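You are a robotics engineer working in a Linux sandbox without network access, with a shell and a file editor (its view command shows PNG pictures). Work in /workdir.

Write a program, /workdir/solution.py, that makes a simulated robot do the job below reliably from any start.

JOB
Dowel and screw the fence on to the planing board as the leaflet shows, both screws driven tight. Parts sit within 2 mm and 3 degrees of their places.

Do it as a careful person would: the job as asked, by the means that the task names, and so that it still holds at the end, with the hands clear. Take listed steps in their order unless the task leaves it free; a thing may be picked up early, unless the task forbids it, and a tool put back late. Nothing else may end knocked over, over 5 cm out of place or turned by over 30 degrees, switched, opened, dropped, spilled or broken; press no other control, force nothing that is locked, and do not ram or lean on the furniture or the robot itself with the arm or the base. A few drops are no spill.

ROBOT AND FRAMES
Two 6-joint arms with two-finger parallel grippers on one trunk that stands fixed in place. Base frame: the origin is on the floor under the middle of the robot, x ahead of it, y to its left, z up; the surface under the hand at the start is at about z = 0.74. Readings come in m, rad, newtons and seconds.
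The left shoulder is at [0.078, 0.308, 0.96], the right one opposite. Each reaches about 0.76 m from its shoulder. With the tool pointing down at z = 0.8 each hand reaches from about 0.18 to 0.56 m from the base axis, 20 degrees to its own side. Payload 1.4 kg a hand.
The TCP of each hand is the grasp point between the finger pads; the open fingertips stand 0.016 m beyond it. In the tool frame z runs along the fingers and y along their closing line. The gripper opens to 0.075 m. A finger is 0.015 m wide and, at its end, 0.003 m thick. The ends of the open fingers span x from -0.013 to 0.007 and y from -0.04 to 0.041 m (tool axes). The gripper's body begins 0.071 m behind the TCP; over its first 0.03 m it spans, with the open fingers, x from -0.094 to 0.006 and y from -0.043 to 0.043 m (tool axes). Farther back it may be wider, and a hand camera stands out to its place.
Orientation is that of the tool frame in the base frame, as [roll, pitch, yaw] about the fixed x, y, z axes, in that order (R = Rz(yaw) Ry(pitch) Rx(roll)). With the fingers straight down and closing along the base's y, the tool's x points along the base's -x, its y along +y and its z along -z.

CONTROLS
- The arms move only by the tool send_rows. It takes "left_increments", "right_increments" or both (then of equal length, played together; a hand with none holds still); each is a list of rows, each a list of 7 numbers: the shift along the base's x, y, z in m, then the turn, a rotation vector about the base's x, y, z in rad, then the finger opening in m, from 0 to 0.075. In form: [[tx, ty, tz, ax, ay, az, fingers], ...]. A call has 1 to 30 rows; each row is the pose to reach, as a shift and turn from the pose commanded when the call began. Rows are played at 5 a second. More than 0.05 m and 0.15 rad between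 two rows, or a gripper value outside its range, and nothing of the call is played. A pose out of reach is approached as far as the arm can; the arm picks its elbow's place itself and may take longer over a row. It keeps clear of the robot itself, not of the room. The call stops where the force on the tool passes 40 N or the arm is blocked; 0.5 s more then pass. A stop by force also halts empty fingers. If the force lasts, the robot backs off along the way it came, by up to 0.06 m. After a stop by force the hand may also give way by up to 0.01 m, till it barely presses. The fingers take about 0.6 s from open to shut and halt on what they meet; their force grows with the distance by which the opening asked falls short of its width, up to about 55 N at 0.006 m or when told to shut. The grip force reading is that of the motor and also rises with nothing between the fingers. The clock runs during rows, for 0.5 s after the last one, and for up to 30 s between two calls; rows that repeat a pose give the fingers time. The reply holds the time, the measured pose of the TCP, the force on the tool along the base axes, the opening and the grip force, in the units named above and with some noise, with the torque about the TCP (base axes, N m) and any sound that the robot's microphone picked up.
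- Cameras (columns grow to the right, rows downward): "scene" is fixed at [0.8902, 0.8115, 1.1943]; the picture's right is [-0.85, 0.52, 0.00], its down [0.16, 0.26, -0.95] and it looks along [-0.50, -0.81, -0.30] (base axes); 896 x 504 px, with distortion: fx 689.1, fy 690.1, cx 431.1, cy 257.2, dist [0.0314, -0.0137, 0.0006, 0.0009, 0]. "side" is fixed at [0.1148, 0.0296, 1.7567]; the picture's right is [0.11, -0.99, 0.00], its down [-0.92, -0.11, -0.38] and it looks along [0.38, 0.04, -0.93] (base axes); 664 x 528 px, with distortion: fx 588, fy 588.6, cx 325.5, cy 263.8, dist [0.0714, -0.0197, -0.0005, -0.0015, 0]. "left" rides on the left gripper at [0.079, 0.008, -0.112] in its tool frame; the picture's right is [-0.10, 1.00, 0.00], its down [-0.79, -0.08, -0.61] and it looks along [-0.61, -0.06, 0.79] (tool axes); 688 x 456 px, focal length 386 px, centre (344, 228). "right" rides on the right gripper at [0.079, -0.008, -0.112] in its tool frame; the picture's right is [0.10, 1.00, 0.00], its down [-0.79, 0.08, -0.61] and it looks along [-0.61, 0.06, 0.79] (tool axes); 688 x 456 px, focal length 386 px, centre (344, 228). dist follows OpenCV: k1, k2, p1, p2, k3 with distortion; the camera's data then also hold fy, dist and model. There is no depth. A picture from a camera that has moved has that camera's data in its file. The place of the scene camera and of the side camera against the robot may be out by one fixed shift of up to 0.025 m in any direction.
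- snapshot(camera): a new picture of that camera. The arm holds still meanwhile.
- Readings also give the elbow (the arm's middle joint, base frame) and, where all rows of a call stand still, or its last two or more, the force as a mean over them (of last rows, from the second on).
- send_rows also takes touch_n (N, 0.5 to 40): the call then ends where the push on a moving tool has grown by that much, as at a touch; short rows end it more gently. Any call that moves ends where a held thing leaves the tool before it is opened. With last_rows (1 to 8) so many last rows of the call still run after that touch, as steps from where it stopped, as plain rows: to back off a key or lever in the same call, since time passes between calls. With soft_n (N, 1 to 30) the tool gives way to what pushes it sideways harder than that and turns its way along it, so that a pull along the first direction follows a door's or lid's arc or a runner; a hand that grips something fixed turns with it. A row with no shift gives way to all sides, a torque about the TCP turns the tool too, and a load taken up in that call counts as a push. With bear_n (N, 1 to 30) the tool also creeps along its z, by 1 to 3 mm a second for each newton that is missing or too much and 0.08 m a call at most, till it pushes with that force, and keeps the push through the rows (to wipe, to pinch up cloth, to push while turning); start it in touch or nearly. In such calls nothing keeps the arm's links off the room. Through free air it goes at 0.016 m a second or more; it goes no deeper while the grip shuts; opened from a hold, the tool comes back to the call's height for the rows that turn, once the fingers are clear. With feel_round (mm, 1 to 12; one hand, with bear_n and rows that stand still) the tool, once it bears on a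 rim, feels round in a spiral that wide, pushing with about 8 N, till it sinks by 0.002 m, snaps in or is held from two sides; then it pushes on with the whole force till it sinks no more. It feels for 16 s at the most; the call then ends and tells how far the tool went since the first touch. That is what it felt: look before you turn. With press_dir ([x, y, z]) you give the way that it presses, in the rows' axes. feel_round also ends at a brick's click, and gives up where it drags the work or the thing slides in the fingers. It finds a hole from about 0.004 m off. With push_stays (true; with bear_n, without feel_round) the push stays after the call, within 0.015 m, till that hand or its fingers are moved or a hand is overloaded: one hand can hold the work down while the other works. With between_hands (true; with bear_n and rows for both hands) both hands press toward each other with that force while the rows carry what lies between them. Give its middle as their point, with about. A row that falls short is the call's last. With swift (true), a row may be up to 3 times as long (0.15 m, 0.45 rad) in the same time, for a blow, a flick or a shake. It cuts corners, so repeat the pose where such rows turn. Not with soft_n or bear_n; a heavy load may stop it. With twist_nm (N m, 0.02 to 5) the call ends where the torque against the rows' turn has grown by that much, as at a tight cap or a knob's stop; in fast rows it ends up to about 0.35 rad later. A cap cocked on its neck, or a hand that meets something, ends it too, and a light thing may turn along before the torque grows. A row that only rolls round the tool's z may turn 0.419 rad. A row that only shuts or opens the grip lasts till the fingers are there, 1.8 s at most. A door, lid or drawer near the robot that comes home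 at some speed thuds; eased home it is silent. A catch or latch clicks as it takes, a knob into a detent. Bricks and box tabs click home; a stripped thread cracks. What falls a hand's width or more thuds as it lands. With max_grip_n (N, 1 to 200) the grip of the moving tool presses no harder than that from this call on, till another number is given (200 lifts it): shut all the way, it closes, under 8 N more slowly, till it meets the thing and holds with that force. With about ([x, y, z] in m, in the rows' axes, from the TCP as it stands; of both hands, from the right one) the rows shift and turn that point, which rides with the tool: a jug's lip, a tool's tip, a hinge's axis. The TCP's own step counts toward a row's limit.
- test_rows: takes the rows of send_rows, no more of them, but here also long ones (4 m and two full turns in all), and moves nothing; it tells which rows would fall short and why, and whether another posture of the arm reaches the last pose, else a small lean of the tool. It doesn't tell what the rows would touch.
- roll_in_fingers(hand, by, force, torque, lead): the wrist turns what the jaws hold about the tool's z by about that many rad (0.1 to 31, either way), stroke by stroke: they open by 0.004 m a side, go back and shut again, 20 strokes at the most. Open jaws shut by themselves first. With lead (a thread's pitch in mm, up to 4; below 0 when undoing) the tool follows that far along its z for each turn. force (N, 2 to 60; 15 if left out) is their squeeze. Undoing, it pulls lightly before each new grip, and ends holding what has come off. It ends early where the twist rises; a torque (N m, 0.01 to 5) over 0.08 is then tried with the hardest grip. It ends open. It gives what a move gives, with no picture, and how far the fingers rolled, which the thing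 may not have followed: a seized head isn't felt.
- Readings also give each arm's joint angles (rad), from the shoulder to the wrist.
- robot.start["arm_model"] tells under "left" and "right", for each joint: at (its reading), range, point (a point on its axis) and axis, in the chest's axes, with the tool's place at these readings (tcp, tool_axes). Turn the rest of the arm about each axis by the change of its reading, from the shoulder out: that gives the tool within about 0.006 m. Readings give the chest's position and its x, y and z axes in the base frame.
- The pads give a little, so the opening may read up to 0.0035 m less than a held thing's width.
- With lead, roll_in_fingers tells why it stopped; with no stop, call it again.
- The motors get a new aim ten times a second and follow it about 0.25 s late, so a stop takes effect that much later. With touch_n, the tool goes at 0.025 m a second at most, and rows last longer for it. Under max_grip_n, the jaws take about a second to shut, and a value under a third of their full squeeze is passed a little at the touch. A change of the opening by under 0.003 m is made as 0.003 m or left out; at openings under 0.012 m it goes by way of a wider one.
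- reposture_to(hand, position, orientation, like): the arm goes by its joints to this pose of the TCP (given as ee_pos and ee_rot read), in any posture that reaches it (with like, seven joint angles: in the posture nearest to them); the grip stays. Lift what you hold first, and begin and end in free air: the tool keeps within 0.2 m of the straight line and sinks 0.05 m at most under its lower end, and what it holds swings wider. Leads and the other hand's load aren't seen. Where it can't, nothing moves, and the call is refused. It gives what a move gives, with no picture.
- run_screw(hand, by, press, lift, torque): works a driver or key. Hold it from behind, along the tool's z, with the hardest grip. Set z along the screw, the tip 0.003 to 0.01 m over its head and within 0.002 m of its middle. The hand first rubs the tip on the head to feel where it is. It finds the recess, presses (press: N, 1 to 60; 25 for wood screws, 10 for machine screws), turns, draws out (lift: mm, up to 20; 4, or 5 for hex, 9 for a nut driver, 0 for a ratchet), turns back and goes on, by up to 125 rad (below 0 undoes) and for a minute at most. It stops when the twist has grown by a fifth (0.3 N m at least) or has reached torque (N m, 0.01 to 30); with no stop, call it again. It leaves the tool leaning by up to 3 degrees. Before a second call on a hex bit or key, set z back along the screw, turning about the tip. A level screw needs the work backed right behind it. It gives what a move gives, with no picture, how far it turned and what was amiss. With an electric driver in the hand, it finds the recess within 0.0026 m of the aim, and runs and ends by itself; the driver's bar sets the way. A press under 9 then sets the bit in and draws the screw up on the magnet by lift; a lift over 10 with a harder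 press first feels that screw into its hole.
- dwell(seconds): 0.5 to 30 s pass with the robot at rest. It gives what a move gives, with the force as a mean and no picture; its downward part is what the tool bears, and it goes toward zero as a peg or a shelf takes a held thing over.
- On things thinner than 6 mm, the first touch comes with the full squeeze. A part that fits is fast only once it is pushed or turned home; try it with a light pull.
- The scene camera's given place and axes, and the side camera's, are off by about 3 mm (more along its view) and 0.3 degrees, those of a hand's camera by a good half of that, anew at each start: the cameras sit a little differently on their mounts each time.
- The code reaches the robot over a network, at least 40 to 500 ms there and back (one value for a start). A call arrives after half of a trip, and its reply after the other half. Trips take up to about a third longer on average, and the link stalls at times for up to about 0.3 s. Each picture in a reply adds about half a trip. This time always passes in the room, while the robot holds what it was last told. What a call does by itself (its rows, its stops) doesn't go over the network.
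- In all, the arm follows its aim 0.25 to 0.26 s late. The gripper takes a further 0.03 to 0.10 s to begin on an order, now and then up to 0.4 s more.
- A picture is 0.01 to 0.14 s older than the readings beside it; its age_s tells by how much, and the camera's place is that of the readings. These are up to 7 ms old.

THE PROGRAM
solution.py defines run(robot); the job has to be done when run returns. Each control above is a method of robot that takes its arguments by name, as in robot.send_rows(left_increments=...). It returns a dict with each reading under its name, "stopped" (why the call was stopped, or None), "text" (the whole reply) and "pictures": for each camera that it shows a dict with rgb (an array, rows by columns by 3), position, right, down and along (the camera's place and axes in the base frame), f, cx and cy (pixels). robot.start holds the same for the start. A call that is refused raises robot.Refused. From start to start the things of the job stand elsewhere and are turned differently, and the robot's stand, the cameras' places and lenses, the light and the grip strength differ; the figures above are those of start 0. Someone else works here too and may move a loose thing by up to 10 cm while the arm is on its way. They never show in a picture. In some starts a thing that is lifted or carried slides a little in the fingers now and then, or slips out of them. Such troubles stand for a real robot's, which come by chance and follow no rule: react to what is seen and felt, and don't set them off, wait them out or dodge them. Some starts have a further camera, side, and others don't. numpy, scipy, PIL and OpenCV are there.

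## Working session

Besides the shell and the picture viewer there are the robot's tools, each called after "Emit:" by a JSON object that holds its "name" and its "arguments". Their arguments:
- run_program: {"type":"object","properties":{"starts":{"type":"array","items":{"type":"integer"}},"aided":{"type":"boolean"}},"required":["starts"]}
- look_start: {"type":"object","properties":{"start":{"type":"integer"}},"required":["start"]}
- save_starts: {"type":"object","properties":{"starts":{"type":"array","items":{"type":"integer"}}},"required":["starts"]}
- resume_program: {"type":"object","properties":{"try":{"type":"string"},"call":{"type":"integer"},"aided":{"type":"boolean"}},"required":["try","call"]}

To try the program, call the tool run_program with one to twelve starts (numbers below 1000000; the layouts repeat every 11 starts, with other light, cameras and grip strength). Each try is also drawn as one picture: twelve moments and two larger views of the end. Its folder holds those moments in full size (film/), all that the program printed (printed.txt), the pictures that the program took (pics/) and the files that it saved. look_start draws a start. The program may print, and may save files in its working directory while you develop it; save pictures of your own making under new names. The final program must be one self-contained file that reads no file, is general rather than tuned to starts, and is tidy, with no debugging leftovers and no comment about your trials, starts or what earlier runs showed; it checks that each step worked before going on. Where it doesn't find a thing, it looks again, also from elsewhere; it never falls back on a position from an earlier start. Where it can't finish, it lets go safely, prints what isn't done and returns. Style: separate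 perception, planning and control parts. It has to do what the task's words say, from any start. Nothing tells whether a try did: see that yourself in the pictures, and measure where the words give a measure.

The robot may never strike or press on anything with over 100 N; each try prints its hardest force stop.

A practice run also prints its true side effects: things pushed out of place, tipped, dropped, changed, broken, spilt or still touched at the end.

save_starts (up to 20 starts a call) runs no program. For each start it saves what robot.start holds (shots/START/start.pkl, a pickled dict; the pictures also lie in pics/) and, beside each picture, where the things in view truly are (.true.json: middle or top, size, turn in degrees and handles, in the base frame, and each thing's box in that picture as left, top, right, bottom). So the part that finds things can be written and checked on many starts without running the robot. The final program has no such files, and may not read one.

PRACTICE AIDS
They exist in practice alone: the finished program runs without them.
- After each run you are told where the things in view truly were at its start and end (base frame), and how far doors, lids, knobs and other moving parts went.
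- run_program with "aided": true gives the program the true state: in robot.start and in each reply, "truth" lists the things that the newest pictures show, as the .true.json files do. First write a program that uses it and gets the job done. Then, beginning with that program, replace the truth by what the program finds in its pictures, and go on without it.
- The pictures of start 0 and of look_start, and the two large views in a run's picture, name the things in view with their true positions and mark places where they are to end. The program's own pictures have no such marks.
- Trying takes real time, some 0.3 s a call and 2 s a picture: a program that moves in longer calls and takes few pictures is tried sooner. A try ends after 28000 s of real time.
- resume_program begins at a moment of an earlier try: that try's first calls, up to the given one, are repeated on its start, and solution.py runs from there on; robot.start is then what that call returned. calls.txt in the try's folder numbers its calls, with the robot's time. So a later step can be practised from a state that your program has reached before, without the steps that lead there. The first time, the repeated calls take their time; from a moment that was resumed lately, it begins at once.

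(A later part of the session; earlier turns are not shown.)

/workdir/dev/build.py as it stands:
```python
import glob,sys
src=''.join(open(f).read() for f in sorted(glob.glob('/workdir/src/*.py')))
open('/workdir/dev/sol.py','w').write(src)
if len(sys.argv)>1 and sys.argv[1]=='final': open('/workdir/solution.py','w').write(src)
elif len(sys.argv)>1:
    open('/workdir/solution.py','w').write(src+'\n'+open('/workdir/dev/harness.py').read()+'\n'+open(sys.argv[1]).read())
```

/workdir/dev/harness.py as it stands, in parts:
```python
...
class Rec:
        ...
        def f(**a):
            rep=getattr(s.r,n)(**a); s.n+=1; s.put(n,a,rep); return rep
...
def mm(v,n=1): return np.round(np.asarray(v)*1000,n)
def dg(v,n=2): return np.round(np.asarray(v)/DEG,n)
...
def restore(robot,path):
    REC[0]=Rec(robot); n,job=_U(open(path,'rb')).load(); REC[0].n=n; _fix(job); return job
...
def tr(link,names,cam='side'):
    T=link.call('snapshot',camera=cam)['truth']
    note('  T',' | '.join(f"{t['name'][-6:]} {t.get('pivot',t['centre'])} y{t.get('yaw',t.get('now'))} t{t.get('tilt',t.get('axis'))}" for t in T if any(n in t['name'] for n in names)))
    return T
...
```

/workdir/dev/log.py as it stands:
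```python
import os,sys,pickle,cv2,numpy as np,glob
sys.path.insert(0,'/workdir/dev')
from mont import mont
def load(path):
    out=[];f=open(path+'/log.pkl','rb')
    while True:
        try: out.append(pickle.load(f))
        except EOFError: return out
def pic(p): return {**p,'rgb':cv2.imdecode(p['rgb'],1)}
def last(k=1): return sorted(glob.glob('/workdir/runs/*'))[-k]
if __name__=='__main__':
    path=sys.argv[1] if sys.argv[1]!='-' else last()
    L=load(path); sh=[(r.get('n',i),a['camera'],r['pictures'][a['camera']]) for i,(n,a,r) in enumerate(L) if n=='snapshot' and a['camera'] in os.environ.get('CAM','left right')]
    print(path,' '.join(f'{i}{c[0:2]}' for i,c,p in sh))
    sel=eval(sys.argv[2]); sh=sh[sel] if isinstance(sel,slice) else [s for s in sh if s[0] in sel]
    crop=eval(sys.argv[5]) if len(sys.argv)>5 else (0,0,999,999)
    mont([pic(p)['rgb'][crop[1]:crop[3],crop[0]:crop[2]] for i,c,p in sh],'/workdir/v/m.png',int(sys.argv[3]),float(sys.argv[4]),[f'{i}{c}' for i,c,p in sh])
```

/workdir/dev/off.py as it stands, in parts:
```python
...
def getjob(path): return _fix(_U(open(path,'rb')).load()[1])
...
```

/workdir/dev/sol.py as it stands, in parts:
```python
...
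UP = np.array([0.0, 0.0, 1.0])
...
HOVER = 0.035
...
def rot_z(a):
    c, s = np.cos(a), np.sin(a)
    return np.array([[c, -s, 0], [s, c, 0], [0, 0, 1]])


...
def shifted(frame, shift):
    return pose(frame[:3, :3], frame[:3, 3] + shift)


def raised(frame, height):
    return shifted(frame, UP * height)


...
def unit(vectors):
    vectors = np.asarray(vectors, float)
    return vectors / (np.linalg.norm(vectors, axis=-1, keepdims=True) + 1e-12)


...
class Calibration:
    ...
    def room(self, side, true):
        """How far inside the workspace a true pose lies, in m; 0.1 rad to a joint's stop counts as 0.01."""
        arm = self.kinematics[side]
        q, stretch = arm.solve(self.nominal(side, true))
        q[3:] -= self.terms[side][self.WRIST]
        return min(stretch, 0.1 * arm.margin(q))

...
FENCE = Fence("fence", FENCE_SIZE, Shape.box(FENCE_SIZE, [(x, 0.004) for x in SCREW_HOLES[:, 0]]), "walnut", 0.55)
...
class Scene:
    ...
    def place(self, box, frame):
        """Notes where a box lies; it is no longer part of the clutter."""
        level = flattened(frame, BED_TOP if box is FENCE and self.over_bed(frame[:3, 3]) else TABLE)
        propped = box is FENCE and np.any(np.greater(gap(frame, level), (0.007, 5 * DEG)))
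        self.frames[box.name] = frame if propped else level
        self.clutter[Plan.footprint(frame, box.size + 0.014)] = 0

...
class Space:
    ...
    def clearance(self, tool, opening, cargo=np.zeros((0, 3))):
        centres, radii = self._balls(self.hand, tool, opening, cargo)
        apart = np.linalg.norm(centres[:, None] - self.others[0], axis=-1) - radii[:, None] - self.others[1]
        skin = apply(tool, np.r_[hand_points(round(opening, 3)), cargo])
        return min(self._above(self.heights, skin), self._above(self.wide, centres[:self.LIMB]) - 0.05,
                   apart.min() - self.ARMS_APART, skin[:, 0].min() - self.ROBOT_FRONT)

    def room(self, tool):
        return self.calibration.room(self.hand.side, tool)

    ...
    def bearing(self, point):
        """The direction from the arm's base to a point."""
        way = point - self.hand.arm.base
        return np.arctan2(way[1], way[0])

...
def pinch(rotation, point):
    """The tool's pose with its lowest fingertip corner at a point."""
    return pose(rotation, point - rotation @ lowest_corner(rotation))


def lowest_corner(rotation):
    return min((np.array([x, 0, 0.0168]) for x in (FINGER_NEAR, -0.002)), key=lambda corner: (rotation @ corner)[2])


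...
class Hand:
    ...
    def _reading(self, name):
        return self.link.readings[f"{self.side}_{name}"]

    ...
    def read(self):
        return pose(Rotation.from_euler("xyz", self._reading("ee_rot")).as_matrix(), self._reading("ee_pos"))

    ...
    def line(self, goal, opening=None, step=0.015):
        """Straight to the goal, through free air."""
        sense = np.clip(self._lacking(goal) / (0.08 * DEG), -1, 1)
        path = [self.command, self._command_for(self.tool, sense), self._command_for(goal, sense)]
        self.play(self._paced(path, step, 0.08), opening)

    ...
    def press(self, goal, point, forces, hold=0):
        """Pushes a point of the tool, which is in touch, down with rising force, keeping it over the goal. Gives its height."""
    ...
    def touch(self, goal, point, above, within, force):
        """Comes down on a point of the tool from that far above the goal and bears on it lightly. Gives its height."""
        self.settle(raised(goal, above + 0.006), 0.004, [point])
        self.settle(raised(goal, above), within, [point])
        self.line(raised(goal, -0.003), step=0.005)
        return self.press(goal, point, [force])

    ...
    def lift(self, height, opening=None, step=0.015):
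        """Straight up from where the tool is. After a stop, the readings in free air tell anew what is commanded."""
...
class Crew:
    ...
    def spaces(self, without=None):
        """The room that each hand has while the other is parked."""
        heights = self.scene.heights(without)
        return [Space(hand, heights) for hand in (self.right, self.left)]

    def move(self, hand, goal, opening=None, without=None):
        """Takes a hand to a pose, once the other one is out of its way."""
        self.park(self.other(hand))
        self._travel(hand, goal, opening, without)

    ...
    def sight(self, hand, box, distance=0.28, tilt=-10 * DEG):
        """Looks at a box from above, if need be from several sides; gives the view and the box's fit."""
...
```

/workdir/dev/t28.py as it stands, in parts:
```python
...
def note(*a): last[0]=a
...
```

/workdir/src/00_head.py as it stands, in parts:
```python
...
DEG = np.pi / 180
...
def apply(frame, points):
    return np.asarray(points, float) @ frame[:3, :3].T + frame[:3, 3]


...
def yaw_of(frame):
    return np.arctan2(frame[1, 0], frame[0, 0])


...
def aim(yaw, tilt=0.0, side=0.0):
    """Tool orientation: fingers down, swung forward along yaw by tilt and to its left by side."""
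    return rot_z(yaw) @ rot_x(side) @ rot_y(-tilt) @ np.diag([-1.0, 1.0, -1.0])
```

```bash
cd /workdir && cat dev/harness.py dev/e18.py dev/off.py; cat src/24_scene.py
```

```text
import pickle,time,os,traceback,io
np.set_printoptions(precision=4,suppress=True,linewidth=170)
class Rec:
    def __init__(s,robot,base=0): s.r=robot; s.start=robot.start; s.Refused=robot.Refused; s.n=base; s.f=open('log.pkl','wb'); s.put('start',{},robot.start)
    def put(s,n,a,rep):
        r={k:v for k,v in rep.items() if k!='pictures'}
        r['pictures']={c:{**p,'rgb':cv2.imencode('.png',p['rgb'],[cv2.IMWRITE_PNG_COMPRESSION,1])[1]} for c,p in rep.get('pictures',{}).items()}
        r['n']=s.n; pickle.dump((n,a,r),s.f); s.f.flush()
    def __getattr__(s,n):
        def f(**a):
            rep=getattr(s.r,n)(**a); s.n+=1; s.put(n,a,rep); return rep
        return f
REPORT=False; REC=[None]; NOTES=[None]
def extra(rep): return [l for l in rep['text'].split('\n') if not l.startswith(('left_','right_','chest','clock','right joints','left joints'))]
def mm(v,n=1): return np.round(np.asarray(v)*1000,n)
def dg(v,n=2): return np.round(np.asarray(v)/DEG,n)
def note(*a):
    if NOTES[0] is None: NOTES[0]=open('notes.txt','w')
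    print(REC[0].n if REC[0] else '',*a,file=NOTES[0],flush=True)
class _P(pickle.Pickler):
    def persistent_id(s,o):
        if isinstance(o,Rec): return ('rec','')
        if isinstance(o,type) and globals().get(o.__name__) is o: return ('g',o.__name__)
        if isinstance(o,Box): return ('g',o.name.upper())
class _U(pickle.Unpickler):
    def persistent_load(s,p): return REC[0] if p[0]=='rec' else globals()[p[1]]
_look=Hand.look
def _logged(self):
    v=_look(self)
    with open('views.pkl','ab') as f: pickle.dump(dict(n=REC[0].n,side=v.side,read=self.read,posture=v.posture.__dict__,opening=v.opening,terms={k:t.copy() for k,t in self.calibration.terms.items()},held=self.held,bench=dict(self.calibration.bench_colours)),f)
    return v
Hand.look=_logged
def checkpoint(job,tag):
    eyes=job.crew.eyes
    for v in eyes.values():
        for k in list(v.__dict__):
            if k in ('linear','red','blue','light'): del v.__dict__[k]
    job.crew.link.readings.pop('pictures',None)
    with open(f'{tag}.pkl','wb') as f: _P(f).dump((REC[0].n,job))
    note('CHECKPOINT',tag)
def restore(robot,path):
    REC[0]=Rec(robot); n,job=_U(open(path,'rb')).load(); REC[0].n=n; _fix(job); return job
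def _fix(job):
    c=job.crew.calibration
    job.crew.link.__dict__.setdefault('clicks',0)
    for h in (job.crew.left,job.crew.right): h.__dict__.setdefault('adrift',False)
    if not hasattr(c,'bench_colours'): c.bench_colours={'left':(np.array([-.04,-.39]),95),'right':(np.array([-.02,-.345]),100)}
    return job
def start(robot):
    REC[0]=Rec(robot); return REC[0]
def tr(link,names,cam='side'):
    T=link.call('snapshot',camera=cam)['truth']
    note('  T',' | '.join(f"{t['name'][-6:]} {t.get('pivot',t['centre'])} y{t.get('yaw',t.get('now'))} t{t.get('tilt',t.get('axis'))}" for t in T if any(n in t['name'] for n in names)))
    return T
def st(h,tag=''):
    note(tag,'tcp',mm(h.tool[:3,3]),'F',h._reading('ft_force'),'M',np.array(h._reading('moment')),'w',mm(h.opening),h._reading('grasp_force'),extra(h.link.readings))
def guarded(f):
    def run(robot):
        try: f(robot)
        except Exception as e: note(traceback.format_exc()[-900:]); print('FAILED',repr(e))
    return run
class J: pass
def trace(cls,names,what,cam='scene'):
    for nm in names:
        def wrap_(f,nm=nm):
            def g(self,*a,**k):
                r=f(self,*a,**k); T=self.link.call('snapshot',camera=cam)['truth']
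                note(nm,self.push and self.push[0][0][2],mm(self.tool[:3,3]),self._reading('ft_force'),mm(self.opening),'|'.join(f"{t.get('pivot',t['centre'])} y{t.get('yaw')} t{t.get('tilt')}" for t in T if what(t))); return r
            return g
        setattr(cls,nm,wrap_(getattr(cls,nm)))
def where():
    import sys
    return ' < '.join(f'{f.name}:{f.lineno}' for f in traceback.extract_tb(sys.exc_info()[2])[::-1][:5])
def mark(name,L):
    job=J(); job.crew=L['crew']; job.D,job.F,job.S=L['dowelling'],L['fencing'],L['screwing']; S=job.crew.scene
    if name.startswith('find'):
        c=job.crew.calibration; note('sightings',len(c.sightings),'misfit',round(c.misfit),'marks',len(c.marks),'tips',list(c.fingertips),*[(k,*mm(f[:2,3],0).tolist(),float(dg(yaw_of(f),0))) for k,f in S.frames.items() if f is not None],'dowels',*[mm(f[:2,3],0) for f in S.dowels])
    checkpoint(job,name.replace(' ','')+''); note('clock',job.crew.link.readings['clock'],L['undone'])
_run=run
def truth(self):
    T=self.crew.link.call('snapshot',camera='scene')['truth']
    return T,([t for t in T if 'shaft' in t['name']] or [dict(pivot=[0,0,0],axis=[0,0],now=0)])[0]
def report(self,tag,goal):
    if not REPORT or 'truth' not in self.crew.link.readings: return
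    hand=self.hand; T,sh=truth(self)
    sc=min([t for t in T if 'wood screw' in t['name']] or [dict(centre=[0,0,0],yaw=0,tilt=0)],key=lambda t:norm(np.subtract(t['centre'],sh['pivot'])))
    note(tag,mm(apply(hand.tool,self.bit)-apply(goal,self.bit)),dg(difference(hand.tool,goal)[3:],1),'F',hand._reading('ft_force')[2],hand._reading('moment'),'| sh',mm(sh['pivot'],0),sh['axis'][:2],sh['now'],'| sc',mm(sc['centre'],0),sc['yaw'],sc['tilt'],[l for l in extra(self.crew.link.readings) if 'so far' not in l and 'snap' not in l][:0])
    return sh,sc
@guarded
def run(robot):
    job=restore(robot,'/workdir/runs/037_start0/fence.pkl'); crew=job.crew; scene=crew.scene; hand=crew.right; left=crew.left
    scene.place(FENCE,scene[BED]@FENCE_SEAT); hand.adrift=True; hand.lift(.01)
    job.S=S=Screwing(crew)
    for k in (0,1):
        persist(lambda:S.fit(k),S.recover); checkpoint(job,f'driven{k}')
    persist(S.put_away,S.recover); crew.withdraw()
import sys,pickle,json,glob; sys.path.insert(0,'/workdir/dev')
exec(''.join(open(f).read() for f in sorted(glob.glob('/workdir/src/*.py'))))
exec(open('/workdir/dev/harness.py').read())
from log import load,pic,last; from mont import mont
def note(*a): print('  note',*a)
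def getjob(path): return _fix(_U(open(path,'rb')).load()[1])
def allof(path):
    out=[];f=open(path,'rb')
    while True:
        try: out.append(pickle.load(f))
        except EOFError: return out
def views(run):
    """call number -> function that gives the View as the program had it"""
    L={r['n']:r for n,a,r in load(run)}; out={}
    S=load(sorted(glob.glob('/workdir/runs/018_start0'))[0])[0][2]
    if 'arm_model' in L[min(L)]: S=L[min(L)]
    kin={s:Kinematics(S['arm_model'][s],S['chest position']) for s in ('left','right')}
    for d in allof(run+'/views.pkl'):
        def make(d=d,cal=None):
            if cal is None: cal=Calibration(kin); cal.terms=d['terms']; cal.bench_colours=dict(d.get('bench',{}))
            v=View(pic(L[d['n']]['pictures'][d['side']]),d['read'],Posture(**d['posture']),d['opening'],cal); v.held=d['held']; return v
        out[d['n']]=make
    return out
def paint(v):
    im=v.rgb.copy()*.45
    for m,c in ((v.bench,(0,90,0)),(v.wood,(130,120,0)),(v.walnut,(140,0,0)),(v.floor,(0,0,130)),(v.gripper,(60,0,60))): im[m]+=c
    return im.clip(0,255).astype(np.uint8)
def dots(im,px,c,s=1,r=8):
    for p in np.reshape(px,(-1,2)):
        if np.all(np.abs(p)<3000): cv2.circle(im,tuple(np.round((p+.5)*s*8-4).astype(int)),r,c,-1,cv2.LINE_AA,3)
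    return im
def rgb(v,s=1): return cv2.resize(v.rgb.astype(np.uint8),None,fx=s,fy=s,interpolation=cv2.INTER_CUBIC)
def show(ims,cols=2,scale=1,labels=None): mont(ims,'/workdir/v/m.png',cols,scale,labels or [str(i) for i in range(len(ims))])
def layout(k):
    T={}
    for f in glob.glob(f'/workdir/shots/{k}/pics/*.true.json'):
        for t in json.load(open(f))['things']:
            L=T.setdefault(t['name'],[])
            if not any(np.allclose(t['centre'],u['centre'],atol=.002) for u in L): L.append(t)
    return T
def yawtilt(T):
    z=T[:3,2]; y=T[:3,1]; yaw=np.arctan2(-y[0],y[1]); f=np.array([np.cos(yaw),np.sin(yaw),0]); return dg([yaw,np.arctan2(z@f,-z[2])],0)
def truecrew(k):
    class R: pass
    R.start=pickle.load(open(f'/workdir/shots/{k}/start.pkl','rb')); crew=Crew(R); S=crew.scene; S.clutter[:]=0; S.green[:]=True
    T=pickle.load(open('/workdir/dev/layouts.pkl','rb'))[k]
    for n,L in T.items():
        for t in L:
            if 'size' not in t or 'foot_top_z' not in t: continue
            c=t['centre']; f=flat_pose(c[0],c[1],t['yaw']*DEG)
            if 'bed' in n: S.frames['bed']=flat_pose(c[0],c[1],wrap((t['yaw']-90)*DEG,np.pi))
            elif 'fence' in n: S.frames['fence']=f
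            elif n=='tool block': S.frames['block']=f
            elif n=='screw stand': S.frames['stand']=f
            elif 'dowel' in n: S.dowels.append(flat_pose(c[0],c[1],(t['yaw']+90)*DEG,.744))
            elif 'screw' in n or c[0]>1.1 or abs(c[1])>.58: continue
            else:
                m=Plan.footprint(f,np.array(t['size'])); S.clutter[m]=np.maximum(S.clutter[m],min(.048,t['foot_top_z'][1]-.74))
    W=T.get('wood screw',[])
    if S[STAND] is None and len(W)==2:
        a,b=sorted((np.array(w['centre']) for w in W),key=lambda c:c[0]); y=np.arctan2(*(b-a)[1::-1]); S.frames['stand']=flat_pose(*a[:2],y)@pose(place=(-.015,0,0))
    return crew


class Scene:
    """What is known of the bench: where the things are, and how high the rest stands."""

    LEVELS = (0.036, 0.024, 0.012, 0.0)
    UNSEEN = 0.048

    def __init__(self, calibration):
        self.calibration = calibration
        self.frames = {}
        self.dowels = []
        self.filled = set()
        self.driver_home = True
        self.clutter = np.full(Plan.SHAPE, self.UNSEEN, np.float32)
        self.green = np.zeros(Plan.SHAPE, bool)

    def __getitem__(self, box):
        return self.frames.get(box.name)

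    def need(self, box):
        if self[box] is None:
            raise Trouble(f"the {box.name} has not been found")
        return self[box]

    def place(self, box, frame):
        """Notes where a box lies; it is no longer part of the clutter."""
        level = flattened(frame, BED_TOP if box is FENCE and self.over_bed(frame[:3, 3]) else TABLE)
        propped = box is FENCE and np.any(np.greater(gap(frame, level), (0.007, 5 * DEG)))
        self.frames[box.name] = frame if propped else level
        self.clutter[Plan.footprint(frame, box.size + 0.014)] = 0

    def over_bed(self, point):
        return self[BED] is not None and bool(np.all(np.abs(apply(inverse(self[BED]), point)[:2]) < BED_SIZE[:2] / 2))

    def bed_points(self):
        """Points over the bed and over the strip before it."""
        grid = np.mgrid[-0.8:0.5:4j, -0.5:0.5:4j, 1:1:1j].reshape(3, -1).T
        return apply(self[BED], grid * BED_SIZE)

    def sight_bed(self, view, covered=None):
        """The bed's pose as a near view shows it."""
        fit = BED.spot(view, self[BED], covered=covered)
        if fit is None:
            raise Trouble("the bed is no longer where it was")
        note("bed", fit.matched, fit.expected, mm(fit.world[:3, 3] - self[BED][:3, 3]), dg(difference(fit.world, self[BED])[3:]))
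        self.place(BED, fit.world)
        return fit.world

    def forget_dowel(self, dowel):
        self.dowels = [other for other in self.dowels if other is not dowel]

    def sight_dowel(self, view, dowel):
        """A loose dowel's pose as a near view shows it."""
        fits = [fit for fit in dowels_on_bench(view) if gap(fit.world, dowel)[0] < 0.015]
        fit = fits[0] if fits else fit_dowel(view, dowel, 0.003, 5 * DEG, not self.over_bed(dowel[:3, 3]))
        if fit.share < 0.4:
            if (share_of(view, view.bench, apply(dowel, DOWEL_SKIN / 2)) or 0) > 0.5:
                raise Trouble("the dowel is no longer where it was")
            return dowel
        seen = flat_pose(*fit.world[:2, 3], yaw_of(dowel) + wrap(yaw_of(fit.world) - yaw_of(dowel), np.pi), dowel[2, 3])
        self.forget_dowel(dowel)
        self.dowels.append(seen)
        return seen

    def sight_dowel_on_bed(self, view, bed):
        """The pose of a dowel that lies on the bed, from a view and the bed's fit in it; or None."""
        self.dowels = [other for other in self.dowels if not self.over_bed(other[:3, 3])]
        dowel = dowel_on_bed(view, bed.world, self.filled)
        if dowel is None:
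            return None
        local = inverse(bed.world) @ dowel
        level = BED_REBATE if local[0, 3] < BED_STEP else BED_SIZE[2]
        self.dowels.append(self[BED] @ flattened(local, level + DOWEL_RADIUS))
        note("on bed", mm(local[:3, 3]), dg(yaw_of(local)))
        return self.dowels[-1]

    def carve(self, view):
        """Where the bench shows, nothing stands in the line of sight."""
        bare = ~grow(~view.bare, 1)
        for level in self.LEVELS:
            seen = Plan.warp(view, bare, TABLE + level) > 0.5
            self.clutter[seen] = np.minimum(self.clutter[seen], level)
        self.green |= Plan.warp(view, ~grow(~view.bench, 2), TABLE) > 0.5

    def bare_spots(self, near):
        """Points of the bench with only bench round them, the nearest first."""
        free = ~grow(~self.green | (self.heights() > 0), 7)
        spots = Plan.places(6 * np.argwhere(free[::6, ::6]))
        spots = np.c_[spots, np.full(len(spots), TABLE)]
        return spots[np.argsort(np.linalg.norm(spots - near, axis=1))]

    def calibrate(self, view):
        """Fits the bed in a view, if it shows well, and improves the calibration by it."""
        doubt = (8, 4, 3)[min(2, self.calibration.count(view.side))]
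        fit = None
        if self[BED] is not None:
            if view.shows(view.project(apply(self[BED], BED.shape.points))).mean() < 0.3:
                return
            fit = BED.spot(view, self[BED], 0.001, 0.2 * DEG, doubt)
        fit = fit or BED.search([view], doubt)
        if fit and fit.share > 0.87:
            self.frames[BED.name] = self.calibration.add_bed(view, fit)

    def take_stock(self, views, boxes):
        """Looks for these boxes and for the loose dowels in the views of a survey. Gives the boxes that it didn't find."""
        for view in views:
            view.update()
            self.carve(view)
        self.clutter[:np.argmax(self.green.sum(1) > 60)] = 0
        fits = {box: box.search(views) for box in boxes}
        for box, fit in fits.items():
            if fit:
                self.place(box, fit.world)
        if self[BED] is not None:
            self.place(BED, self[BED])
            self.dowels = self._loose_dowels(views)
        return [box for box, fit in fits.items() if not fit]

    def _loose_dowels(self, views):
        sightings = [(view, fit) for view in views for fit in dowels_on_bench(view)]
        sightings.sort(key=lambda pair: norm(pair[1].world[:3, 3] - pair[0].camera[:3, 3]) / pair[1].overlap ** 2)
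        found = []
        for view, fit in sightings:
            frame = flattened(fit.world, TABLE + DOWEL_RADIUS)
            core = apply(frame, np.outer((-0.006, 0, 0.006), (1, 0, 0)))
            later = views[views.index(view) + 1:]
            gone = any((share_of(other, ~grow(~other.bench, 6), core) or 0) > 0.9 for other in later)
            if not gone and self._could_be_dowel(frame) and all(gap(frame, other)[0] > 0.015 for other in found):
                found.append(frame)
        return found

    def _could_be_dowel(self, frame):
        place = frame[:3, 3]
        return place[0] < 0.8 and not self.over_bed(place) and self.clutter[self._cell(place)] < self.UNSEEN

    @staticmethod
    def _cell(point):
        return tuple(np.clip(np.round(Plan.cells(point)).astype(int), 0, np.array(Plan.SHAPE) - 1))

    def heights(self, without=None):
        """How high things stand over the bench, with some margin round them. One thing may be left out."""
        heights = self.clutter.copy()
        for frame in self.dowels:
            heights[Plan.footprint(frame, DOWEL_SIZE + 0.024) & (heights < 0.02)] = 0
        heights = cv2.morphologyEx(heights, cv2.MORPH_OPEN, np.ones((5, 5), np.uint8))

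        def stamp(frame, size, top):
            covered = Plan.footprint(frame, np.array([*size[:2], 0]))
            heights[covered] = np.maximum(heights[covered], top)

        for frame in self.dowels:
            if frame is not without:
                stamp(frame, DOWEL_SIZE, frame[2, 3] + DOWEL_RADIUS - TABLE)
        if self[BED] is not None:
            stamp(self[BED], BED_SIZE, BED_REBATE)
            stamp(self[BED] @ pose(place=((BED_SIZE[0] / 2 + BED_STEP) / 2, 0, 0)),
                  (BED_SIZE[0] / 2 - BED_STEP, BED_SIZE[1]), BED_SIZE[2])
            for hole in self.filled:
                stamp(self[BED] @ pose(place=DOWEL_HOLES[hole]), (0.008, 0.008), BED_SIZE[2] + DOWEL_LENGTH / 2)
        for box, extra in ((FENCE, 0), (STAND, 0.009), (BLOCK, 0)):
            if self[box] is not None and box is not without:
                stamp(self[box], box.size, corners(self[box], box.size)[:, 2].max() - TABLE + extra)
        if self[BLOCK] is None:
            stamp(flat_pose(0.7, -0.35, 0), (0.4, 0.45), 0.24)
        else:
            stamp(self[BLOCK] @ pose(place=-BLOCK_BIT), (0.055, 0.055), 0.205)
            if self.driver_home and without is not BLOCK:
                stamp(self[BLOCK] @ pose(place=BLOCK_BIT), (0.07, 0.085), 0.235)
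        return cv2.dilate(heights, cv2.getStructuringElement(cv2.MORPH_ELLIPSE, (5, 5)))
```

```bash
cd /workdir && grep -a CHECKPOINT runs/056_start57/notes.txt && cat src/00_head.py | sed -n 1,160p && cat > dev/t32.py <<'EOF'
exec(open('/workdir/dev/off.py').read())
job=getjob('runs/056_start57/thefence.pkl'); crew=job.crew; S=crew.scene; f=S[FENCE]; print(mm(f[:3,3]),dg(yaw_of(f)))
for sp in crew.spaces(FENCE):
  for x in (-.055,0,.055):
    for y in (-.012,0,.012):
      p=apply(f,(x,y,.022)); row=[]
      for tilt in (40,45,50,55,60,65):
        R=aim(sp.bearing(p),tilt*DEG); t=pinch(R,p); row.append((float(mm(sp.room(t),0)),float(mm(sp.clearance(t,0),0))))
      print(sp.hand.side,x,y,row)
EOF
python3 dev/t32.py
```

```text
30 CHECKPOINT findingtheparts
136 CHECKPOINT dowel1
247 CHECKPOINT dowel2
320 CHECKPOINT thefence
320 CHECKPOINT screw1
320 CHECKPOINT screw2
"""Dowel and screw the fence on to the planing board.

The file has five parts: geometry, the arm's model, perception, planning and
control. The steps of the job follow at the end.
"""
import collections
import functools
import itertools

import cv2
import numpy as np
from scipy import ndimage
from scipy.optimize import least_squares
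from scipy.spatial.transform import Rotation

DEG = np.pi / 180
UP = np.array([0.0, 0.0, 1.0])
TABLE = 0.74
HOVER = 0.035
HARDEST_GRIP = 200


class Trouble(Exception):
    """A step did not work out."""


class DeadEnd(Trouble):
    """A step did not work out, and trying again won't help."""


# =============================================================================
# Geometry
# =============================================================================

def rot_x(a):
    c, s = np.cos(a), np.sin(a)
    return np.array([[1, 0, 0], [0, c, -s], [0, s, c]])


def rot_y(a):
    c, s = np.cos(a), np.sin(a)
    return np.array([[c, 0, s], [0, 1, 0], [-s, 0, c]])


def rot_z(a):
    c, s = np.cos(a), np.sin(a)
    return np.array([[c, -s, 0], [s, c, 0], [0, 0, 1]])


def rot_exp(vector):
    return cv2.Rodrigues(np.array(vector, float))[0]


def rot_log(matrix):
    return Rotation.from_matrix(matrix).as_rotvec()


def pose(rotation=np.eye(3), place=(0, 0, 0)):
    out = np.eye(4)
    out[:3, :3] = rotation
    out[:3, 3] = place
    return out


def flat_pose(x, y, yaw, z=TABLE):
    return pose(rot_z(yaw), (x, y, z))


def inverse(frame):
    return pose(frame[:3, :3].T, -frame[:3, :3].T @ frame[:3, 3])


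def apply(frame, points):
    return np.asarray(points, float) @ frame[:3, :3].T + frame[:3, 3]


def twist_exp(twist):
    return pose(rot_exp(twist[3:]), twist[:3])


def twist_log(frame):
    return np.r_[frame[:3, 3], rot_log(frame[:3, :3])]


def shifted(frame, shift):
    return pose(frame[:3, :3], frame[:3, 3] + shift)


def raised(frame, height):
    return shifted(frame, UP * height)


def difference(a, b):
    """The shift and the turn, in the base's axes, that take pose b to pose a."""
    return np.r_[a[:3, 3] - b[:3, 3], rot_log(a[:3, :3] @ b[:3, :3].T)]


def moved(frame, change):
    return pose(rot_exp(change[3:]) @ frame[:3, :3], frame[:3, 3] + change[:3])


def blend(a, b, share):
    turn = rot_exp(share * rot_log(b[:3, :3] @ a[:3, :3].T))
    return pose(turn @ a[:3, :3], a[:3, 3] + share * (b[:3, 3] - a[:3, 3]))


def gap(a, b):
    """Distance and angle between two poses."""
    return norm(a[:3, 3] - b[:3, 3]), norm(rot_log(a[:3, :3] @ b[:3, :3].T))


def yaw_of(frame):
    return np.arctan2(frame[1, 0], frame[0, 0])


def wrap(angle, period=2 * np.pi):
    return (angle + period / 2) % period - period / 2


def norm(vector):
    return float(np.linalg.norm(vector))


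def unit(vectors):
    vectors = np.asarray(vectors, float)
    return vectors / (np.linalg.norm(vectors, axis=-1, keepdims=True) + 1e-12)


def turn_between(a, b):
    """The least rotation that takes direction a to direction b."""
    axis = np.cross(a, b)
    return rot_exp(unit(axis) * np.arctan2(norm(axis), np.dot(a, b)))


def turn_about(point, rotation):
    """The motion that turns things about a point."""
    return pose(rotation, point - rotation @ point)


def adjoint(frame):
    """Takes a twist about the frame's origin and axes into the parent frame."""
    rotation = frame[:3, :3]
    lever = np.cross(frame[:3, 3], rotation.T).T
    return np.block([[rotation, lever], [np.zeros((3, 3)), rotation]])


def spread(shift, turn):
    """Covariance of a twist, from standard deviations in m and rad."""
    return np.diag(np.r_[np.ones(3) * shift, np.ones(3) * turn] ** 2)


def patch(near, far, right, left, height=TABLE, count=4):
    """Points spread over a level rectangle."""
    return np.array(list(itertools.product(np.linspace(near, far, count), np.linspace(right, left, count), [height])))


def aim(yaw, tilt=0.0, side=0.0):
    """Tool orientation: fingers down, swung forward along yaw by tilt and to its left by side."""
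    return rot_z(yaw) @ rot_x(side) @ rot_y(-tilt) @ np.diag([-1.0, 1.0, -1.0])

[735.  -78.5 740. ] -75.72
right -0.055 -0.012 [(-43.0, 23.0), (-23.0, 19.0), (-5.0, 6.0), (12.0, -6.0), (27.0, -19.0), (40.0, -31.0)]
right -0.055 0 [(-55.0, 23.0), (-35.0, 19.0), (-17.0, 6.0), (0.0, -6.0), (15.0, -19.0), (28.0, -31.0)]
right -0.055 0.012 [(-67.0, 23.0), (-47.0, 22.0), (-28.0, 6.0), (-11.0, -6.0), (4.0, -19.0), (16.0, -30.0)]
right 0 -0.012 [(-37.0, 23.0), (-17.0, 19.0), (1.0, 6.0), (18.0, -6.0), (33.0, -19.0), (46.0, -31.0)]
right 0 0 [(-49.0, 23.0), (-29.0, 19.0), (-11.0, 6.0), (6.0, -6.0), (21.0, -19.0), (34.0, -31.0)]
right 0 0.012 [(-61.0, 23.0), (-41.0, 23.0), (-23.0, 11.0), (-6.0, -3.0), (9.0, -17.0), (22.0, -30.0)]
right 0.055 -0.012 [(-36.0, 23.0), (-16.0, 13.0), (3.0, -0.0), (20.0, -14.0), (35.0, -27.0), (47.0, -40.0)]
right 0.055 0 [(-48.0, 23.0), (-28.0, 23.0), (-9.0, 11.0), (8.0, -3.0), (23.0, -17.0), (35.0, -30.0)]
right 0.055 0.012 [(-60.0, 23.0), (-40.0, 23.0), (-21.0, 23.0), (-4.0, 9.0), (11.0, -5.0), (24.0, -20.0)]
left -0.055 -0.012 [(-64.0, 23.0), (-44.0, 22.0), (-25.0, 10.0), (-8.0, -3.0), (7.0, -15.0), (20.0, -28.0)]
left -0.055 0 [(-73.0, 23.0), (-53.0, 22.0), (-34.0, 10.0), (-17.0, -3.0), (-2.0, -15.0), (11.0, -28.0)]
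left -0.055 0.012 [(-82.0, 23.0), (-62.0, 23.0), (-43.0, 15.0), (-26.0, 1.0), (-11.0, -12.0), (2.0, -25.0)]
left 0 -0.012 [(-101.0, 23.0), (-81.0, 19.0), (-62.0, 6.0), (-45.0, -6.0), (-30.0, -19.0), (-17.0, -31.0)]
left 0 0 [(-110.0, 23.0), (-90.0, 23.0), (-71.0, 11.0), (-54.0, -3.0), (-39.0, -17.0), (-26.0, -25.0)]
left 0 0.012 [(-118.0, 23.0), (-98.0, 23.0), (-80.0, 23.0), (-63.0, 10.0), (-48.0, -4.0), (-35.0, -19.0)]
left 0.055 -0.012 [(-140.0, 23.0), (-120.0, 23.0), (-102.0, 15.0), (-85.0, 1.0), (-69.0, -12.0), (-56.0, -25.0)]
left 0.055 0 [(-149.0, 23.0), (-129.0, 23.0), (-110.0, 23.0), (-93.0, 18.0), (-78.0, 5.0), (-65.0, -7.0)]
left 0.055 0.012 [(-157.0, 23.0), (-137.0, 23.0), (-118.0, 23.0), (-101.0, 18.0), (-86.0, 5.0), (-73.0, -7.0)]
```

```bash
cd /workdir && cat > dev/t32.py <<'EOF'
exec(open('/workdir/dev/off.py').read())
job=getjob('runs/056_start57/thefence.pkl'); crew=job.crew; S=crew.scene; f=S[FENCE]; print(mm(f[:3,3]),dg(yaw_of(f)))
for sp in crew.spaces(FENCE)[:1]:
  for x in (-.055,0,.055):
    for roll in (0,30,50,70,90,-30,-50,-70,-90):
      p=apply(f,(x,0,.022)); row=[]
      for tilt in (45,50,55,60,65,70):
        R=aim(sp.bearing(p),tilt*DEG)@rot_z(roll*DEG); t=pinch(R,p); row.append((float(mm(sp.room(t),0)),float(mm(sp.clearance(t,0),0))))
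      print(sp.hand.side,x,roll,row)
EOF
python3 dev/t32.py; sed -n 1,218p src/10_arm.py | grep -n -A22 "def room"; grep -n "FINGER\b\|FINGER_END =\|FINGER_NEAR =\|^FINGER\|^CAMERA\|^PALM" src/*.py | head
```

```text
[735.  -78.5 740. ] -75.72
right -0.055 0 [(-35.0, 19.0), (-17.0, 6.0), (0.0, -6.0), (15.0, -19.0), (28.0, -31.0), (39.0, -44.0)]
right -0.055 30 [(-31.0, 22.0), (-13.0, 14.0), (4.0, 2.0), (18.0, -10.0), (30.0, -23.0), (39.0, -35.0)]
right -0.055 50 [(-24.0, 21.0), (-6.0, 21.0), (9.0, 15.0), (22.0, 3.0), (33.0, -8.0), (41.0, -20.0)]
right -0.055 70 [(-14.0, 21.0), (2.0, 20.0), (16.0, 20.0), (27.0, 17.0), (36.0, 9.0), (42.0, 1.0)]
right -0.055 90 [(-2.0, 21.0), (12.0, 20.0), (24.0, 20.0), (33.0, 13.0), (40.0, -0.0), (44.0, -15.0)]
right -0.055 -30 [(-31.0, 22.0), (-13.0, 19.0), (4.0, 2.0), (18.0, -10.0), (30.0, -21.0), (39.0, -34.0)]
right -0.055 -50 [(-23.0, 21.0), (-6.0, 21.0), (9.0, 21.0), (22.0, 14.0), (33.0, 1.0), (41.0, -13.0)]
right -0.055 -70 [(-13.0, 21.0), (2.0, 20.0), (16.0, 20.0), (28.0, 15.0), (36.0, 4.0), (42.0, -8.0)]
right -0.055 -90 [(-2.0, 21.0), (12.0, 20.0), (24.0, 20.0), (34.0, 13.0), (40.0, 2.0), (44.0, -10.0)]
right 0 0 [(-29.0, 19.0), (-11.0, 6.0), (6.0, -6.0), (21.0, -19.0), (34.0, -31.0), (44.0, -44.0)]
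right 0 30 [(-25.0, 22.0), (-7.0, 14.0), (9.0, 2.0), (24.0, -10.0), (36.0, -23.0), (45.0, -35.0)]
right 0 50 [(-18.0, 21.0), (-1.0, 21.0), (14.0, 15.0), (28.0, 3.0), (38.0, -8.0), (46.0, -20.0)]
right 0 70 [(-8.0, 21.0), (8.0, 20.0), (22.0, 20.0), (33.0, 17.0), (42.0, 9.0), (48.0, -2.0)]
right 0 90 [(4.0, 21.0), (18.0, 20.0), (30.0, 20.0), (39.0, 14.0), (46.0, -7.0), (50.0, -19.0)]
right 0 -30 [(-25.0, 22.0), (-7.0, 19.0), (9.0, 5.0), (24.0, -8.0), (36.0, -21.0), (45.0, -34.0)]
right 0 -50 [(-18.0, 21.0), (-1.0, 21.0), (15.0, 21.0), (28.0, 20.0), (38.0, 7.0), (46.0, -7.0)]
right 0 -70 [(-8.0, 21.0), (8.0, 20.0), (22.0, 20.0), (33.0, 17.0), (42.0, 9.0), (48.0, 1.0)]
right 0 -90 [(4.0, 21.0), (18.0, 20.0), (30.0, 20.0), (39.0, 13.0), (46.0, 2.0), (49.0, -10.0)]
right 0.055 0 [(-28.0, 23.0), (-9.0, 11.0), (8.0, -3.0), (23.0, -17.0), (35.0, -30.0), (46.0, -44.0)]
right 0.055 30 [(-24.0, 22.0), (-6.0, 19.0), (11.0, 5.0), (25.0, -8.0), (37.0, -21.0), (46.0, -34.0)]
right 0.055 50 [(-16.0, 21.0), (1.0, 21.0), (16.0, 18.0), (29.0, 6.0), (40.0, -7.0), (48.0, -20.0)]
right 0.055 70 [(-6.0, 21.0), (9.0, -95.0), (23.0, -112.0), (34.0, 17.0), (43.0, 9.0), (49.0, -195.0)]
right 0.055 90 [(5.0, -92.0), (19.0, -108.0), (31.0, -169.0), (41.0, -183.0), (47.0, -197.0), (51.0, -211.0)]
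right 0.055 -30 [(-24.0, 22.0), (-6.0, 21.0), (11.0, 14.0), (25.0, 1.0), (37.0, -13.0), (47.0, -27.0)]
right 0.055 -50 [(-16.0, 21.0), (1.0, 21.0), (16.0, 21.0), (29.0, 21.0), (40.0, 16.0), (48.0, 4.0)]
right 0.055 -70 [(-6.0, 21.0), (10.0, 20.0), (23.0, 20.0), (35.0, 17.0), (43.0, 9.0), (49.0, 1.0)]
right 0.055 -90 [(5.0, 21.0), (20.0, 20.0), (31.0, 20.0), (41.0, 13.0), (47.0, 2.0), (49.0, -10.0)]
161:    def room(self, side, true):
162-        """How far inside the workspace a true pose lies, in m; 0.1 rad to a joint's stop counts as 0.01."""
163-        arm = self.kinematics[side]
164-        q, stretch = arm.solve(self.nominal(side, true))
165-        q[3:] -= self.terms[side][self.WRIST]
166-        return min(stretch, 0.1 * arm.margin(q))
167-
168-    def mount(self, side, given):
169-        return given @ twist_exp(self.terms[side][self.MOUNT])
170-
171-    def count(self, side):
172-        return sum(sighting[0].side == side for sighting in self.sightings)
173-
174-    def add_fingertips(self, view, pixel):
175-        self.fingertips[view.side] = (view.given_mount, (pixel - view.centre) / view.focal)
176-        self._take(self._solve(self.sightings, self.marks))
177-
178-    def add_bed(self, view, fit):
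179-        """Takes in a fit of the bed and gives the bed's pose. Where the fit can't be reconciled, the bed was moved."""
180-        covariance = np.linalg.inv(fit.information + np.linalg.inv(spread(0.1, 0.5))) + self.NOISE
181-        sighting = (view.posture, self._torques(view.posture), view.given_mount, inverse(view.mount) @ fit.in_tool,
182-                    np.linalg.inv(np.linalg.cholesky(covariance)))
183-        elsewhere = self.marks + [np.r_[fit.world[:2, 3], yaw_of(fit.world)]]
src/10_arm.py:7:FINGER = np.array([[0.0175, 0.0014, 0.003], [0.0160, 0.0028, -0.002], [-0.009, 0.006, -0.026],
src/10_arm.py:9:FINGER_NEAR = 0.0065
src/10_arm.py:10:FINGERTIP = np.array([FINGER_NEAR, 0.0, 0.016])
src/10_arm.py:11:FINGER_END = np.array([0.004, 0.0, 0.0175])
src/10_arm.py:12:PALM = -0.060
src/10_arm.py:13:CAMERA = np.array([0.079, 0.0, -0.112])
src/20_view.py:76:            for slab in zip(FINGER, FINGER[1:]):
src/30_plan.py:12:        thick, far = (np.interp(-z, -FINGER[:, 0], FINGER[:, k]) for k in (1, 2))
```

```bash
cd /workdir && cat > dev/e19.py <<'EOF'
@guarded
def run(robot):
    job=restore(robot,'/workdir/runs/056_start57/thefence.pkl'); crew=job.crew; scene=crew.scene; hand=crew.right
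    for force,along,tilt,roll in ((2,0,58,-70),(5,0,45,0),(2,.03,40,0)):
        crew.sight(hand,FENCE); f=scene[FENCE]; tr(crew.link,['fence'],'scene'); note('fence',mm(f[:3,3]),dg(yaw_of(f)))
        sp=crew.spaces(FENCE)[0]; p=apply(f,(along,0,.022))
        R=aim(sp.bearing(p),tilt*DEG)@rot_z(roll*DEG); t=pinch(R,p); note('room',sp.room(t),sp.clearance(t,0))
        if sp.room(t)<0:
            R=aim(sp.bearing(p),58*DEG)@rot_z(-70*DEG); t=pinch(R,p)
        way=unit((hand.arm.base-p)*(1,1,0)); c=lowest_corner(R)
        crew.move(hand,raised(t,HOVER),0)
        note('h',mm(hand.touch(t,c,.006,.002,force)))
        for d in np.arange(.008,.033,.008):
            hgt=hand.press(shifted(t,way*d),c,[force]); note(d,mm(apply(hand.tool,c)-p),mm(hgt)); tr(crew.link,['fence'],'scene')
        hand.lift(HOVER); tr(crew.link,['fence'],'scene')
        scene.place(FENCE,shifted(f,way*.0))
EOF
python3 dev/build.py dev/e19.py; tail -3 runs/056_start57/calls.txt
```

```text
319 491.6 s send_rows
320 491.7 s snapshot
321 500.8 s send_rows
```

Emit:
{"name": "resume_program", "arguments": {"try": "056_start57", "call": 320, "aided": true}}

```text
start 57: the program ran to its end; ended at 554 s after 57 calls; force stops 1, the hardest at 40 N; side effects: none; picture: runs/057_start57/film.png
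truly, at the start (base frame, m): rebated birch bed middle [0.498, -0.112, 0.752], turned 92.0 degrees; walnut fence middle [0.658, -0.045, 0.751], turned -97.0 degrees; wooden dowel middle [0.386, 0.113, 0.744], turned -49.0 degrees; wooden dowel middle [0.625, 0.141, 0.744], turned 142.0 degrees; wood screw middle [0.504, 0.104, 0.763], turned 8.0 degrees; wood screw middle [0.533, 0.108, 0.763], turned 8.0 degrees; electric cross screwdriver middle [0.617, -0.321, 0.899], turned 0.0 degrees; walnut peg middle [0.455, 0.371, 0.765], turned 90.0 degrees; walnut peg middle [0.455, 0.339, 0.765], turned 90.0 degrees; way bar (green end pushed in: it drives in; red: o middle [0.617, -0.326, 0.848], slid to 0.005 (shut -0.005, open 0.005); walnut peg middle [0.455, 0.307, 0.765], turned 90.0 degrees; peg block middle [0.455, 0.323, 0.751], turned -90.0 degrees; electric cross screwdriver shaft middle [0.617, -0.32, 0.795], turned to 0.0 degrees (shut 0.0, open 360.0); walnut peg middle [0.455, 0.275, 0.765], turned 90.0 degrees; screw stand middle [0.489, 0.102, 0.756], turned 8.0 degrees; tool block middle [0.66, -0.32, 0.775], turned 0.0 degrees
truly, at the end (base frame, m): rebated birch bed middle [0.498, -0.112, 0.752], turned 92.0 degrees; walnut fence middle [0.7, -0.097, 0.751], turned -81.0 degrees; wooden dowel middle [0.473, -0.198, 0.763], turned 138.0 degrees; wooden dowel middle [0.579, -0.194, 0.763], turned 144.0 degrees; wood screw middle [0.504, 0.104, 0.763], turned 8.0 degrees; wood screw middle [0.533, 0.108, 0.763], turned 8.0 degrees; tool block middle [0.66, -0.32, 0.775], turned 0.0 degrees; electric cross screwdriver shaft middle [0.617, -0.32, 0.795], turned to 0.0 degrees (shut 0.0, open 360.0); cross screwdriver middle [0.701, -0.32, 0.841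], turned 0.0 degrees; way bar (green end pushed in: it drives in; red: o middle [0.617, -0.326, 0.848], slid to 0.005 (shut -0.005, open 0.005); electric cross screwdriver middle [0.617, -0.321, 0.899], turned 0.0 degrees; planing board leaflet middle [0.909, -0.07, 0.873], turned -90.0 degrees; walnut peg middle [0.455, 0.371, 0.765], turned 90.0 degrees; walnut peg middle [0.455, 0.339, 0.765], turned 90.0 degrees; walnut peg middle [0.455, 0.307, 0.765], turned 90.0 degrees; peg block middle [0.455, 0.323, 0.751], turned -90.0 degrees
truly, parts that move: way bar (green end pushed in: it drives in; red: o slides from -5 (shut) to 5 (open) mm: 5 at the start, 5 to 5 on the way, 5 at the end; electric cross screwdriver shaft turns from 0 (shut) to 360 (open) degrees: 0 at the start, 0 to 0 on the way, 0 at the end
```

```bash
cd /workdir && cut -c1-170 runs/057_start57/notes.txt
```

```text
323   T  fence [0.73, -0.083, 0.751] y-75.0 t0
323 fence [734.8 -77.4 740. ] -74.96
323 room 0.028773502876829393 0.020192602704903306
328 h 3.7
329 0.008 [-4.8 -2.   5. ] 5.0
330   T  fence [0.73, -0.084, 0.751] y-75.0 t0
331 0.016 [-13.1  -4.8   6.3] 6.3
332   T  fence [0.723, -0.086, 0.751] y-73.0 t0
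333 0.024 [-20.8  -7.8   6.2] 6.2
334   T  fence [0.722, -0.087, 0.751] y-72.0 t0
335 0.032 [-27.4 -10.7   5.3] 5.3
336   T  fence [0.722, -0.087, 0.751] y-72.0 t0
339   T  fence [0.722, -0.087, 0.751] y-72.0 t0
342   T  fence [0.722, -0.087, 0.751] y-72.0 t0
342 fence [726.4 -81.6 740. ] -71.94
342 room -0.020391138652095298 0.018810111572199806
347 h 4.8
348 0.008 [-6.  -0.4  6.3] 6.3
349   T  fence [0.72, -0.087, 0.751] y-72.0 t0
350 0.016 [-12.3  -3.1   6.6] 6.6
351   T  fence [0.714, -0.09, 0.751] y-76.0 t0
352 0.024 [-19.8  -6.5   6.5] 6.5
353   T  fence [0.707, -0.093, 0.751] y-76.0 t0
354 0.032 [-27.3  -9.    5.8] 5.8
355   T  fence [0.707, -0.093, 0.751] y-76.0 t0
358   T  fence [0.707, -0.093, 0.751] y-76.0 t0
361   T  fence [0.707, -0.093, 0.751] y-76.0 t0
361 fence [711.7 -87.8 740. ] -76.24
361 room -0.02289640918073521 0.022612835554495225
366 h 4.9
367 0.008 [-6.2 -2.8  5.5] 5.5
368   T  fence [0.706, -0.094, 0.751] y-77.0 t0
369 0.016 [-13.7  -4.5   5.7] 5.7
370   T  fence [0.702, -0.096, 0.751] y-80.0 t0
371 0.024 [-20.5  -6.4   5.4] 5.4
372   T  fence [0.7, -0.096, 0.751] y-81.0 t0
373 0.032 [-27.9  -9.2   5.4] 5.4
374   T  fence [0.7, -0.097, 0.751] y-81.0 t0
377   T  fence [0.7, -0.097, 0.751] y-81.0 t0
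```

```bash
cd /workdir && cat > dev/e19.py <<'EOF'
@guarded
def run(robot):
    job=restore(robot,'/workdir/runs/056_start57/thefence.pkl'); crew=job.crew; scene=crew.scene; hand=crew.right
    for force,along,tilt,roll in ((6,0.04,58,-70),(10,0.04,58,-70),(6,.04,45,0)):
        crew.sight(hand,FENCE); f=scene[FENCE]; tr(crew.link,['fence'],'scene'); note('fence',mm(f[:3,3]),dg(yaw_of(f)))
        sp=crew.spaces(FENCE)[0]; p=apply(f,(along,0.004,.022))
        R=aim(sp.bearing(p),tilt*DEG)@rot_z(roll*DEG); t=pinch(R,p); note('room',sp.room(t),sp.clearance(t,0))
        if sp.room(t)<0:
            R=aim(sp.bearing(p),52*DEG)@rot_z(-90*DEG); t=pinch(R,p)
        way=unit((hand.arm.base-p)*(1,1,0)); c=lowest_corner(R)
        crew.move(hand,raised(t,HOVER),0)
        h=hand.touch(t,c,.008,.002,3); h=hand.press(t,c,[force]); note('h',mm(h))
        for d in (.015,.03):
            hand.line(shifted(t,way*d+UP*(h-.001)),step=.006); note(d,mm(apply(hand.tool,c)-p),hand._reading('ft_force')); tr(crew.link,['fence'],'scene')
        hand.lift(HOVER); tr(crew.link,['fence'],'scene')
EOF
python3 dev/build.py dev/e19.py
```

```text
(no output)
```

Emit:
{"name": "resume_program", "arguments": {"try": "056_start57", "call": 320, "aided": true}}

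```text
start 57: the program ran to its end; ended at 557 s after 48 calls; force stops 0; side effects: none; picture: runs/058_start57/film.png
truly, at the start (base frame, m): rebated birch bed middle [0.498, -0.112, 0.752], turned 92.0 degrees; walnut fence middle [0.658, -0.045, 0.751], turned -97.0 degrees; wooden dowel middle [0.386, 0.113, 0.744], turned -49.0 degrees; wooden dowel middle [0.625, 0.141, 0.744], turned 142.0 degrees; wood screw middle [0.504, 0.104, 0.763], turned 8.0 degrees; wood screw middle [0.533, 0.108, 0.763], turned 8.0 degrees; electric cross screwdriver middle [0.617, -0.321, 0.899], turned 0.0 degrees; walnut peg middle [0.455, 0.371, 0.765], turned 90.0 degrees; walnut peg middle [0.455, 0.339, 0.765], turned 90.0 degrees; way bar (green end pushed in: it drives in; red: o middle [0.617, -0.326, 0.848], slid to 0.005 (shut -0.005, open 0.005); walnut peg middle [0.455, 0.307, 0.765], turned 90.0 degrees; peg block middle [0.455, 0.323, 0.751], turned -90.0 degrees; electric cross screwdriver shaft middle [0.617, -0.32, 0.795], turned to 0.0 degrees (shut 0.0, open 360.0); walnut peg middle [0.455, 0.275, 0.765], turned 90.0 degrees; screw stand middle [0.489, 0.102, 0.756], turned 8.0 degrees; tool block middle [0.66, -0.32, 0.775], turned 0.0 degrees
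truly, at the end (base frame, m): rebated birch bed middle [0.498, -0.112, 0.752], turned 92.0 degrees; walnut fence middle [0.7, -0.093, 0.751], turned -95.0 degrees; wooden dowel middle [0.473, -0.198, 0.763], turned 138.0 degrees; wooden dowel middle [0.579, -0.194, 0.763], turned 144.0 degrees; wood screw middle [0.504, 0.104, 0.763], turned 8.0 degrees; wood screw middle [0.533, 0.108, 0.763], turned 8.0 degrees; tool block middle [0.66, -0.32, 0.775], turned 0.0 degrees; cross screwdriver middle [0.701, -0.32, 0.841], turned 0.0 degrees; electric cross screwdriver shaft middle [0.617, -0.32, 0.795], turned to 0.0 degrees (shut 0.0, open 360.0); way bar (green end pushed in: it drives in; red: o middle [0.617, -0.326, 0.848], slid to 0.005 (shut -0.005, open 0.005); electric cross screwdriver middle [0.617, -0.321, 0.899], turned 0.0 degrees; planing board leaflet middle [0.909, -0.07, 0.873], turned -90.0 degrees; walnut peg middle [0.455, 0.371, 0.765], turned 90.0 degrees; walnut peg middle [0.455, 0.339, 0.765], turned 90.0 degrees; walnut peg middle [0.455, 0.307, 0.765], turned 90.0 degrees; peg block middle [0.455, 0.323, 0.751], turned -90.0 degrees
truly, parts that move: way bar (green end pushed in: it drives in; red: o slides from -5 (shut) to 5 (open) mm: 5 at the start, 5 to 5 on the way, 5 at the end; electric cross screwdriver shaft turns from 0 (shut) to 360 (open) degrees: 0 at the start, 0 to 0 on the way, 0 at the end
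```

```bash
cd /workdir && cut -c1-170 runs/058_start57/notes.txt
```

```text
323   T  fence [0.73, -0.083, 0.751] y-75.0 t0
323 fence [734.7 -77.3 740. ] -74.87
323 room 0.025850131142058086 0.020192602704903306
329 h 5.5
330 0.015 [-13.   -3.    6.5] [3.4, 0.3, 4.6]
331   T  fence [0.726, -0.085, 0.751] y-78.0 t0
332 0.03 [-27.   -6.7   6.9] [5.4, 0.0, 3.3]
333   T  fence [0.717, -0.088, 0.751] y-84.0 t0
336   T  fence [0.716, -0.089, 0.751] y-85.0 t0
339   T  fence [0.716, -0.089, 0.751] y-85.0 t0
339 fence [721.5 -83.  740. ] -84.33
339 room 0.046472289798749566 0.019560037573328137
345 h 6.3
346 0.015 [-13.6  -2.6   7.3] [7.1, 2.2, 1.4]
347   T  fence [0.713, -0.09, 0.751] y-87.0 t0
348 0.03 [-26.9  -6.6   7.5] [5.7, 1.8, 2.7]
349   T  fence [0.708, -0.092, 0.751] y-90.0 t0
352   T  fence [0.708, -0.092, 0.751] y-90.0 t0
355   T  fence [0.708, -0.092, 0.751] y-90.0 t0
355 fence [712.1 -89.6 740. ] -90.02
355 room 0.0030418919733886662 0.018810111572199806
361 h 2.3
362 0.015 [-8.2 -2.8  3.3] [2.5, -0.4, 4.4]
363   T  fence [0.708, -0.092, 0.751] y-90.0 t0
364 0.03 [-23.3  -7.3   4.2] [5.4, 0.9, 6.3]
365   T  fence [0.7, -0.093, 0.751] y-95.0 t0
368   T  fence [0.7, -0.093, 0.751] y-95.0 t0
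```

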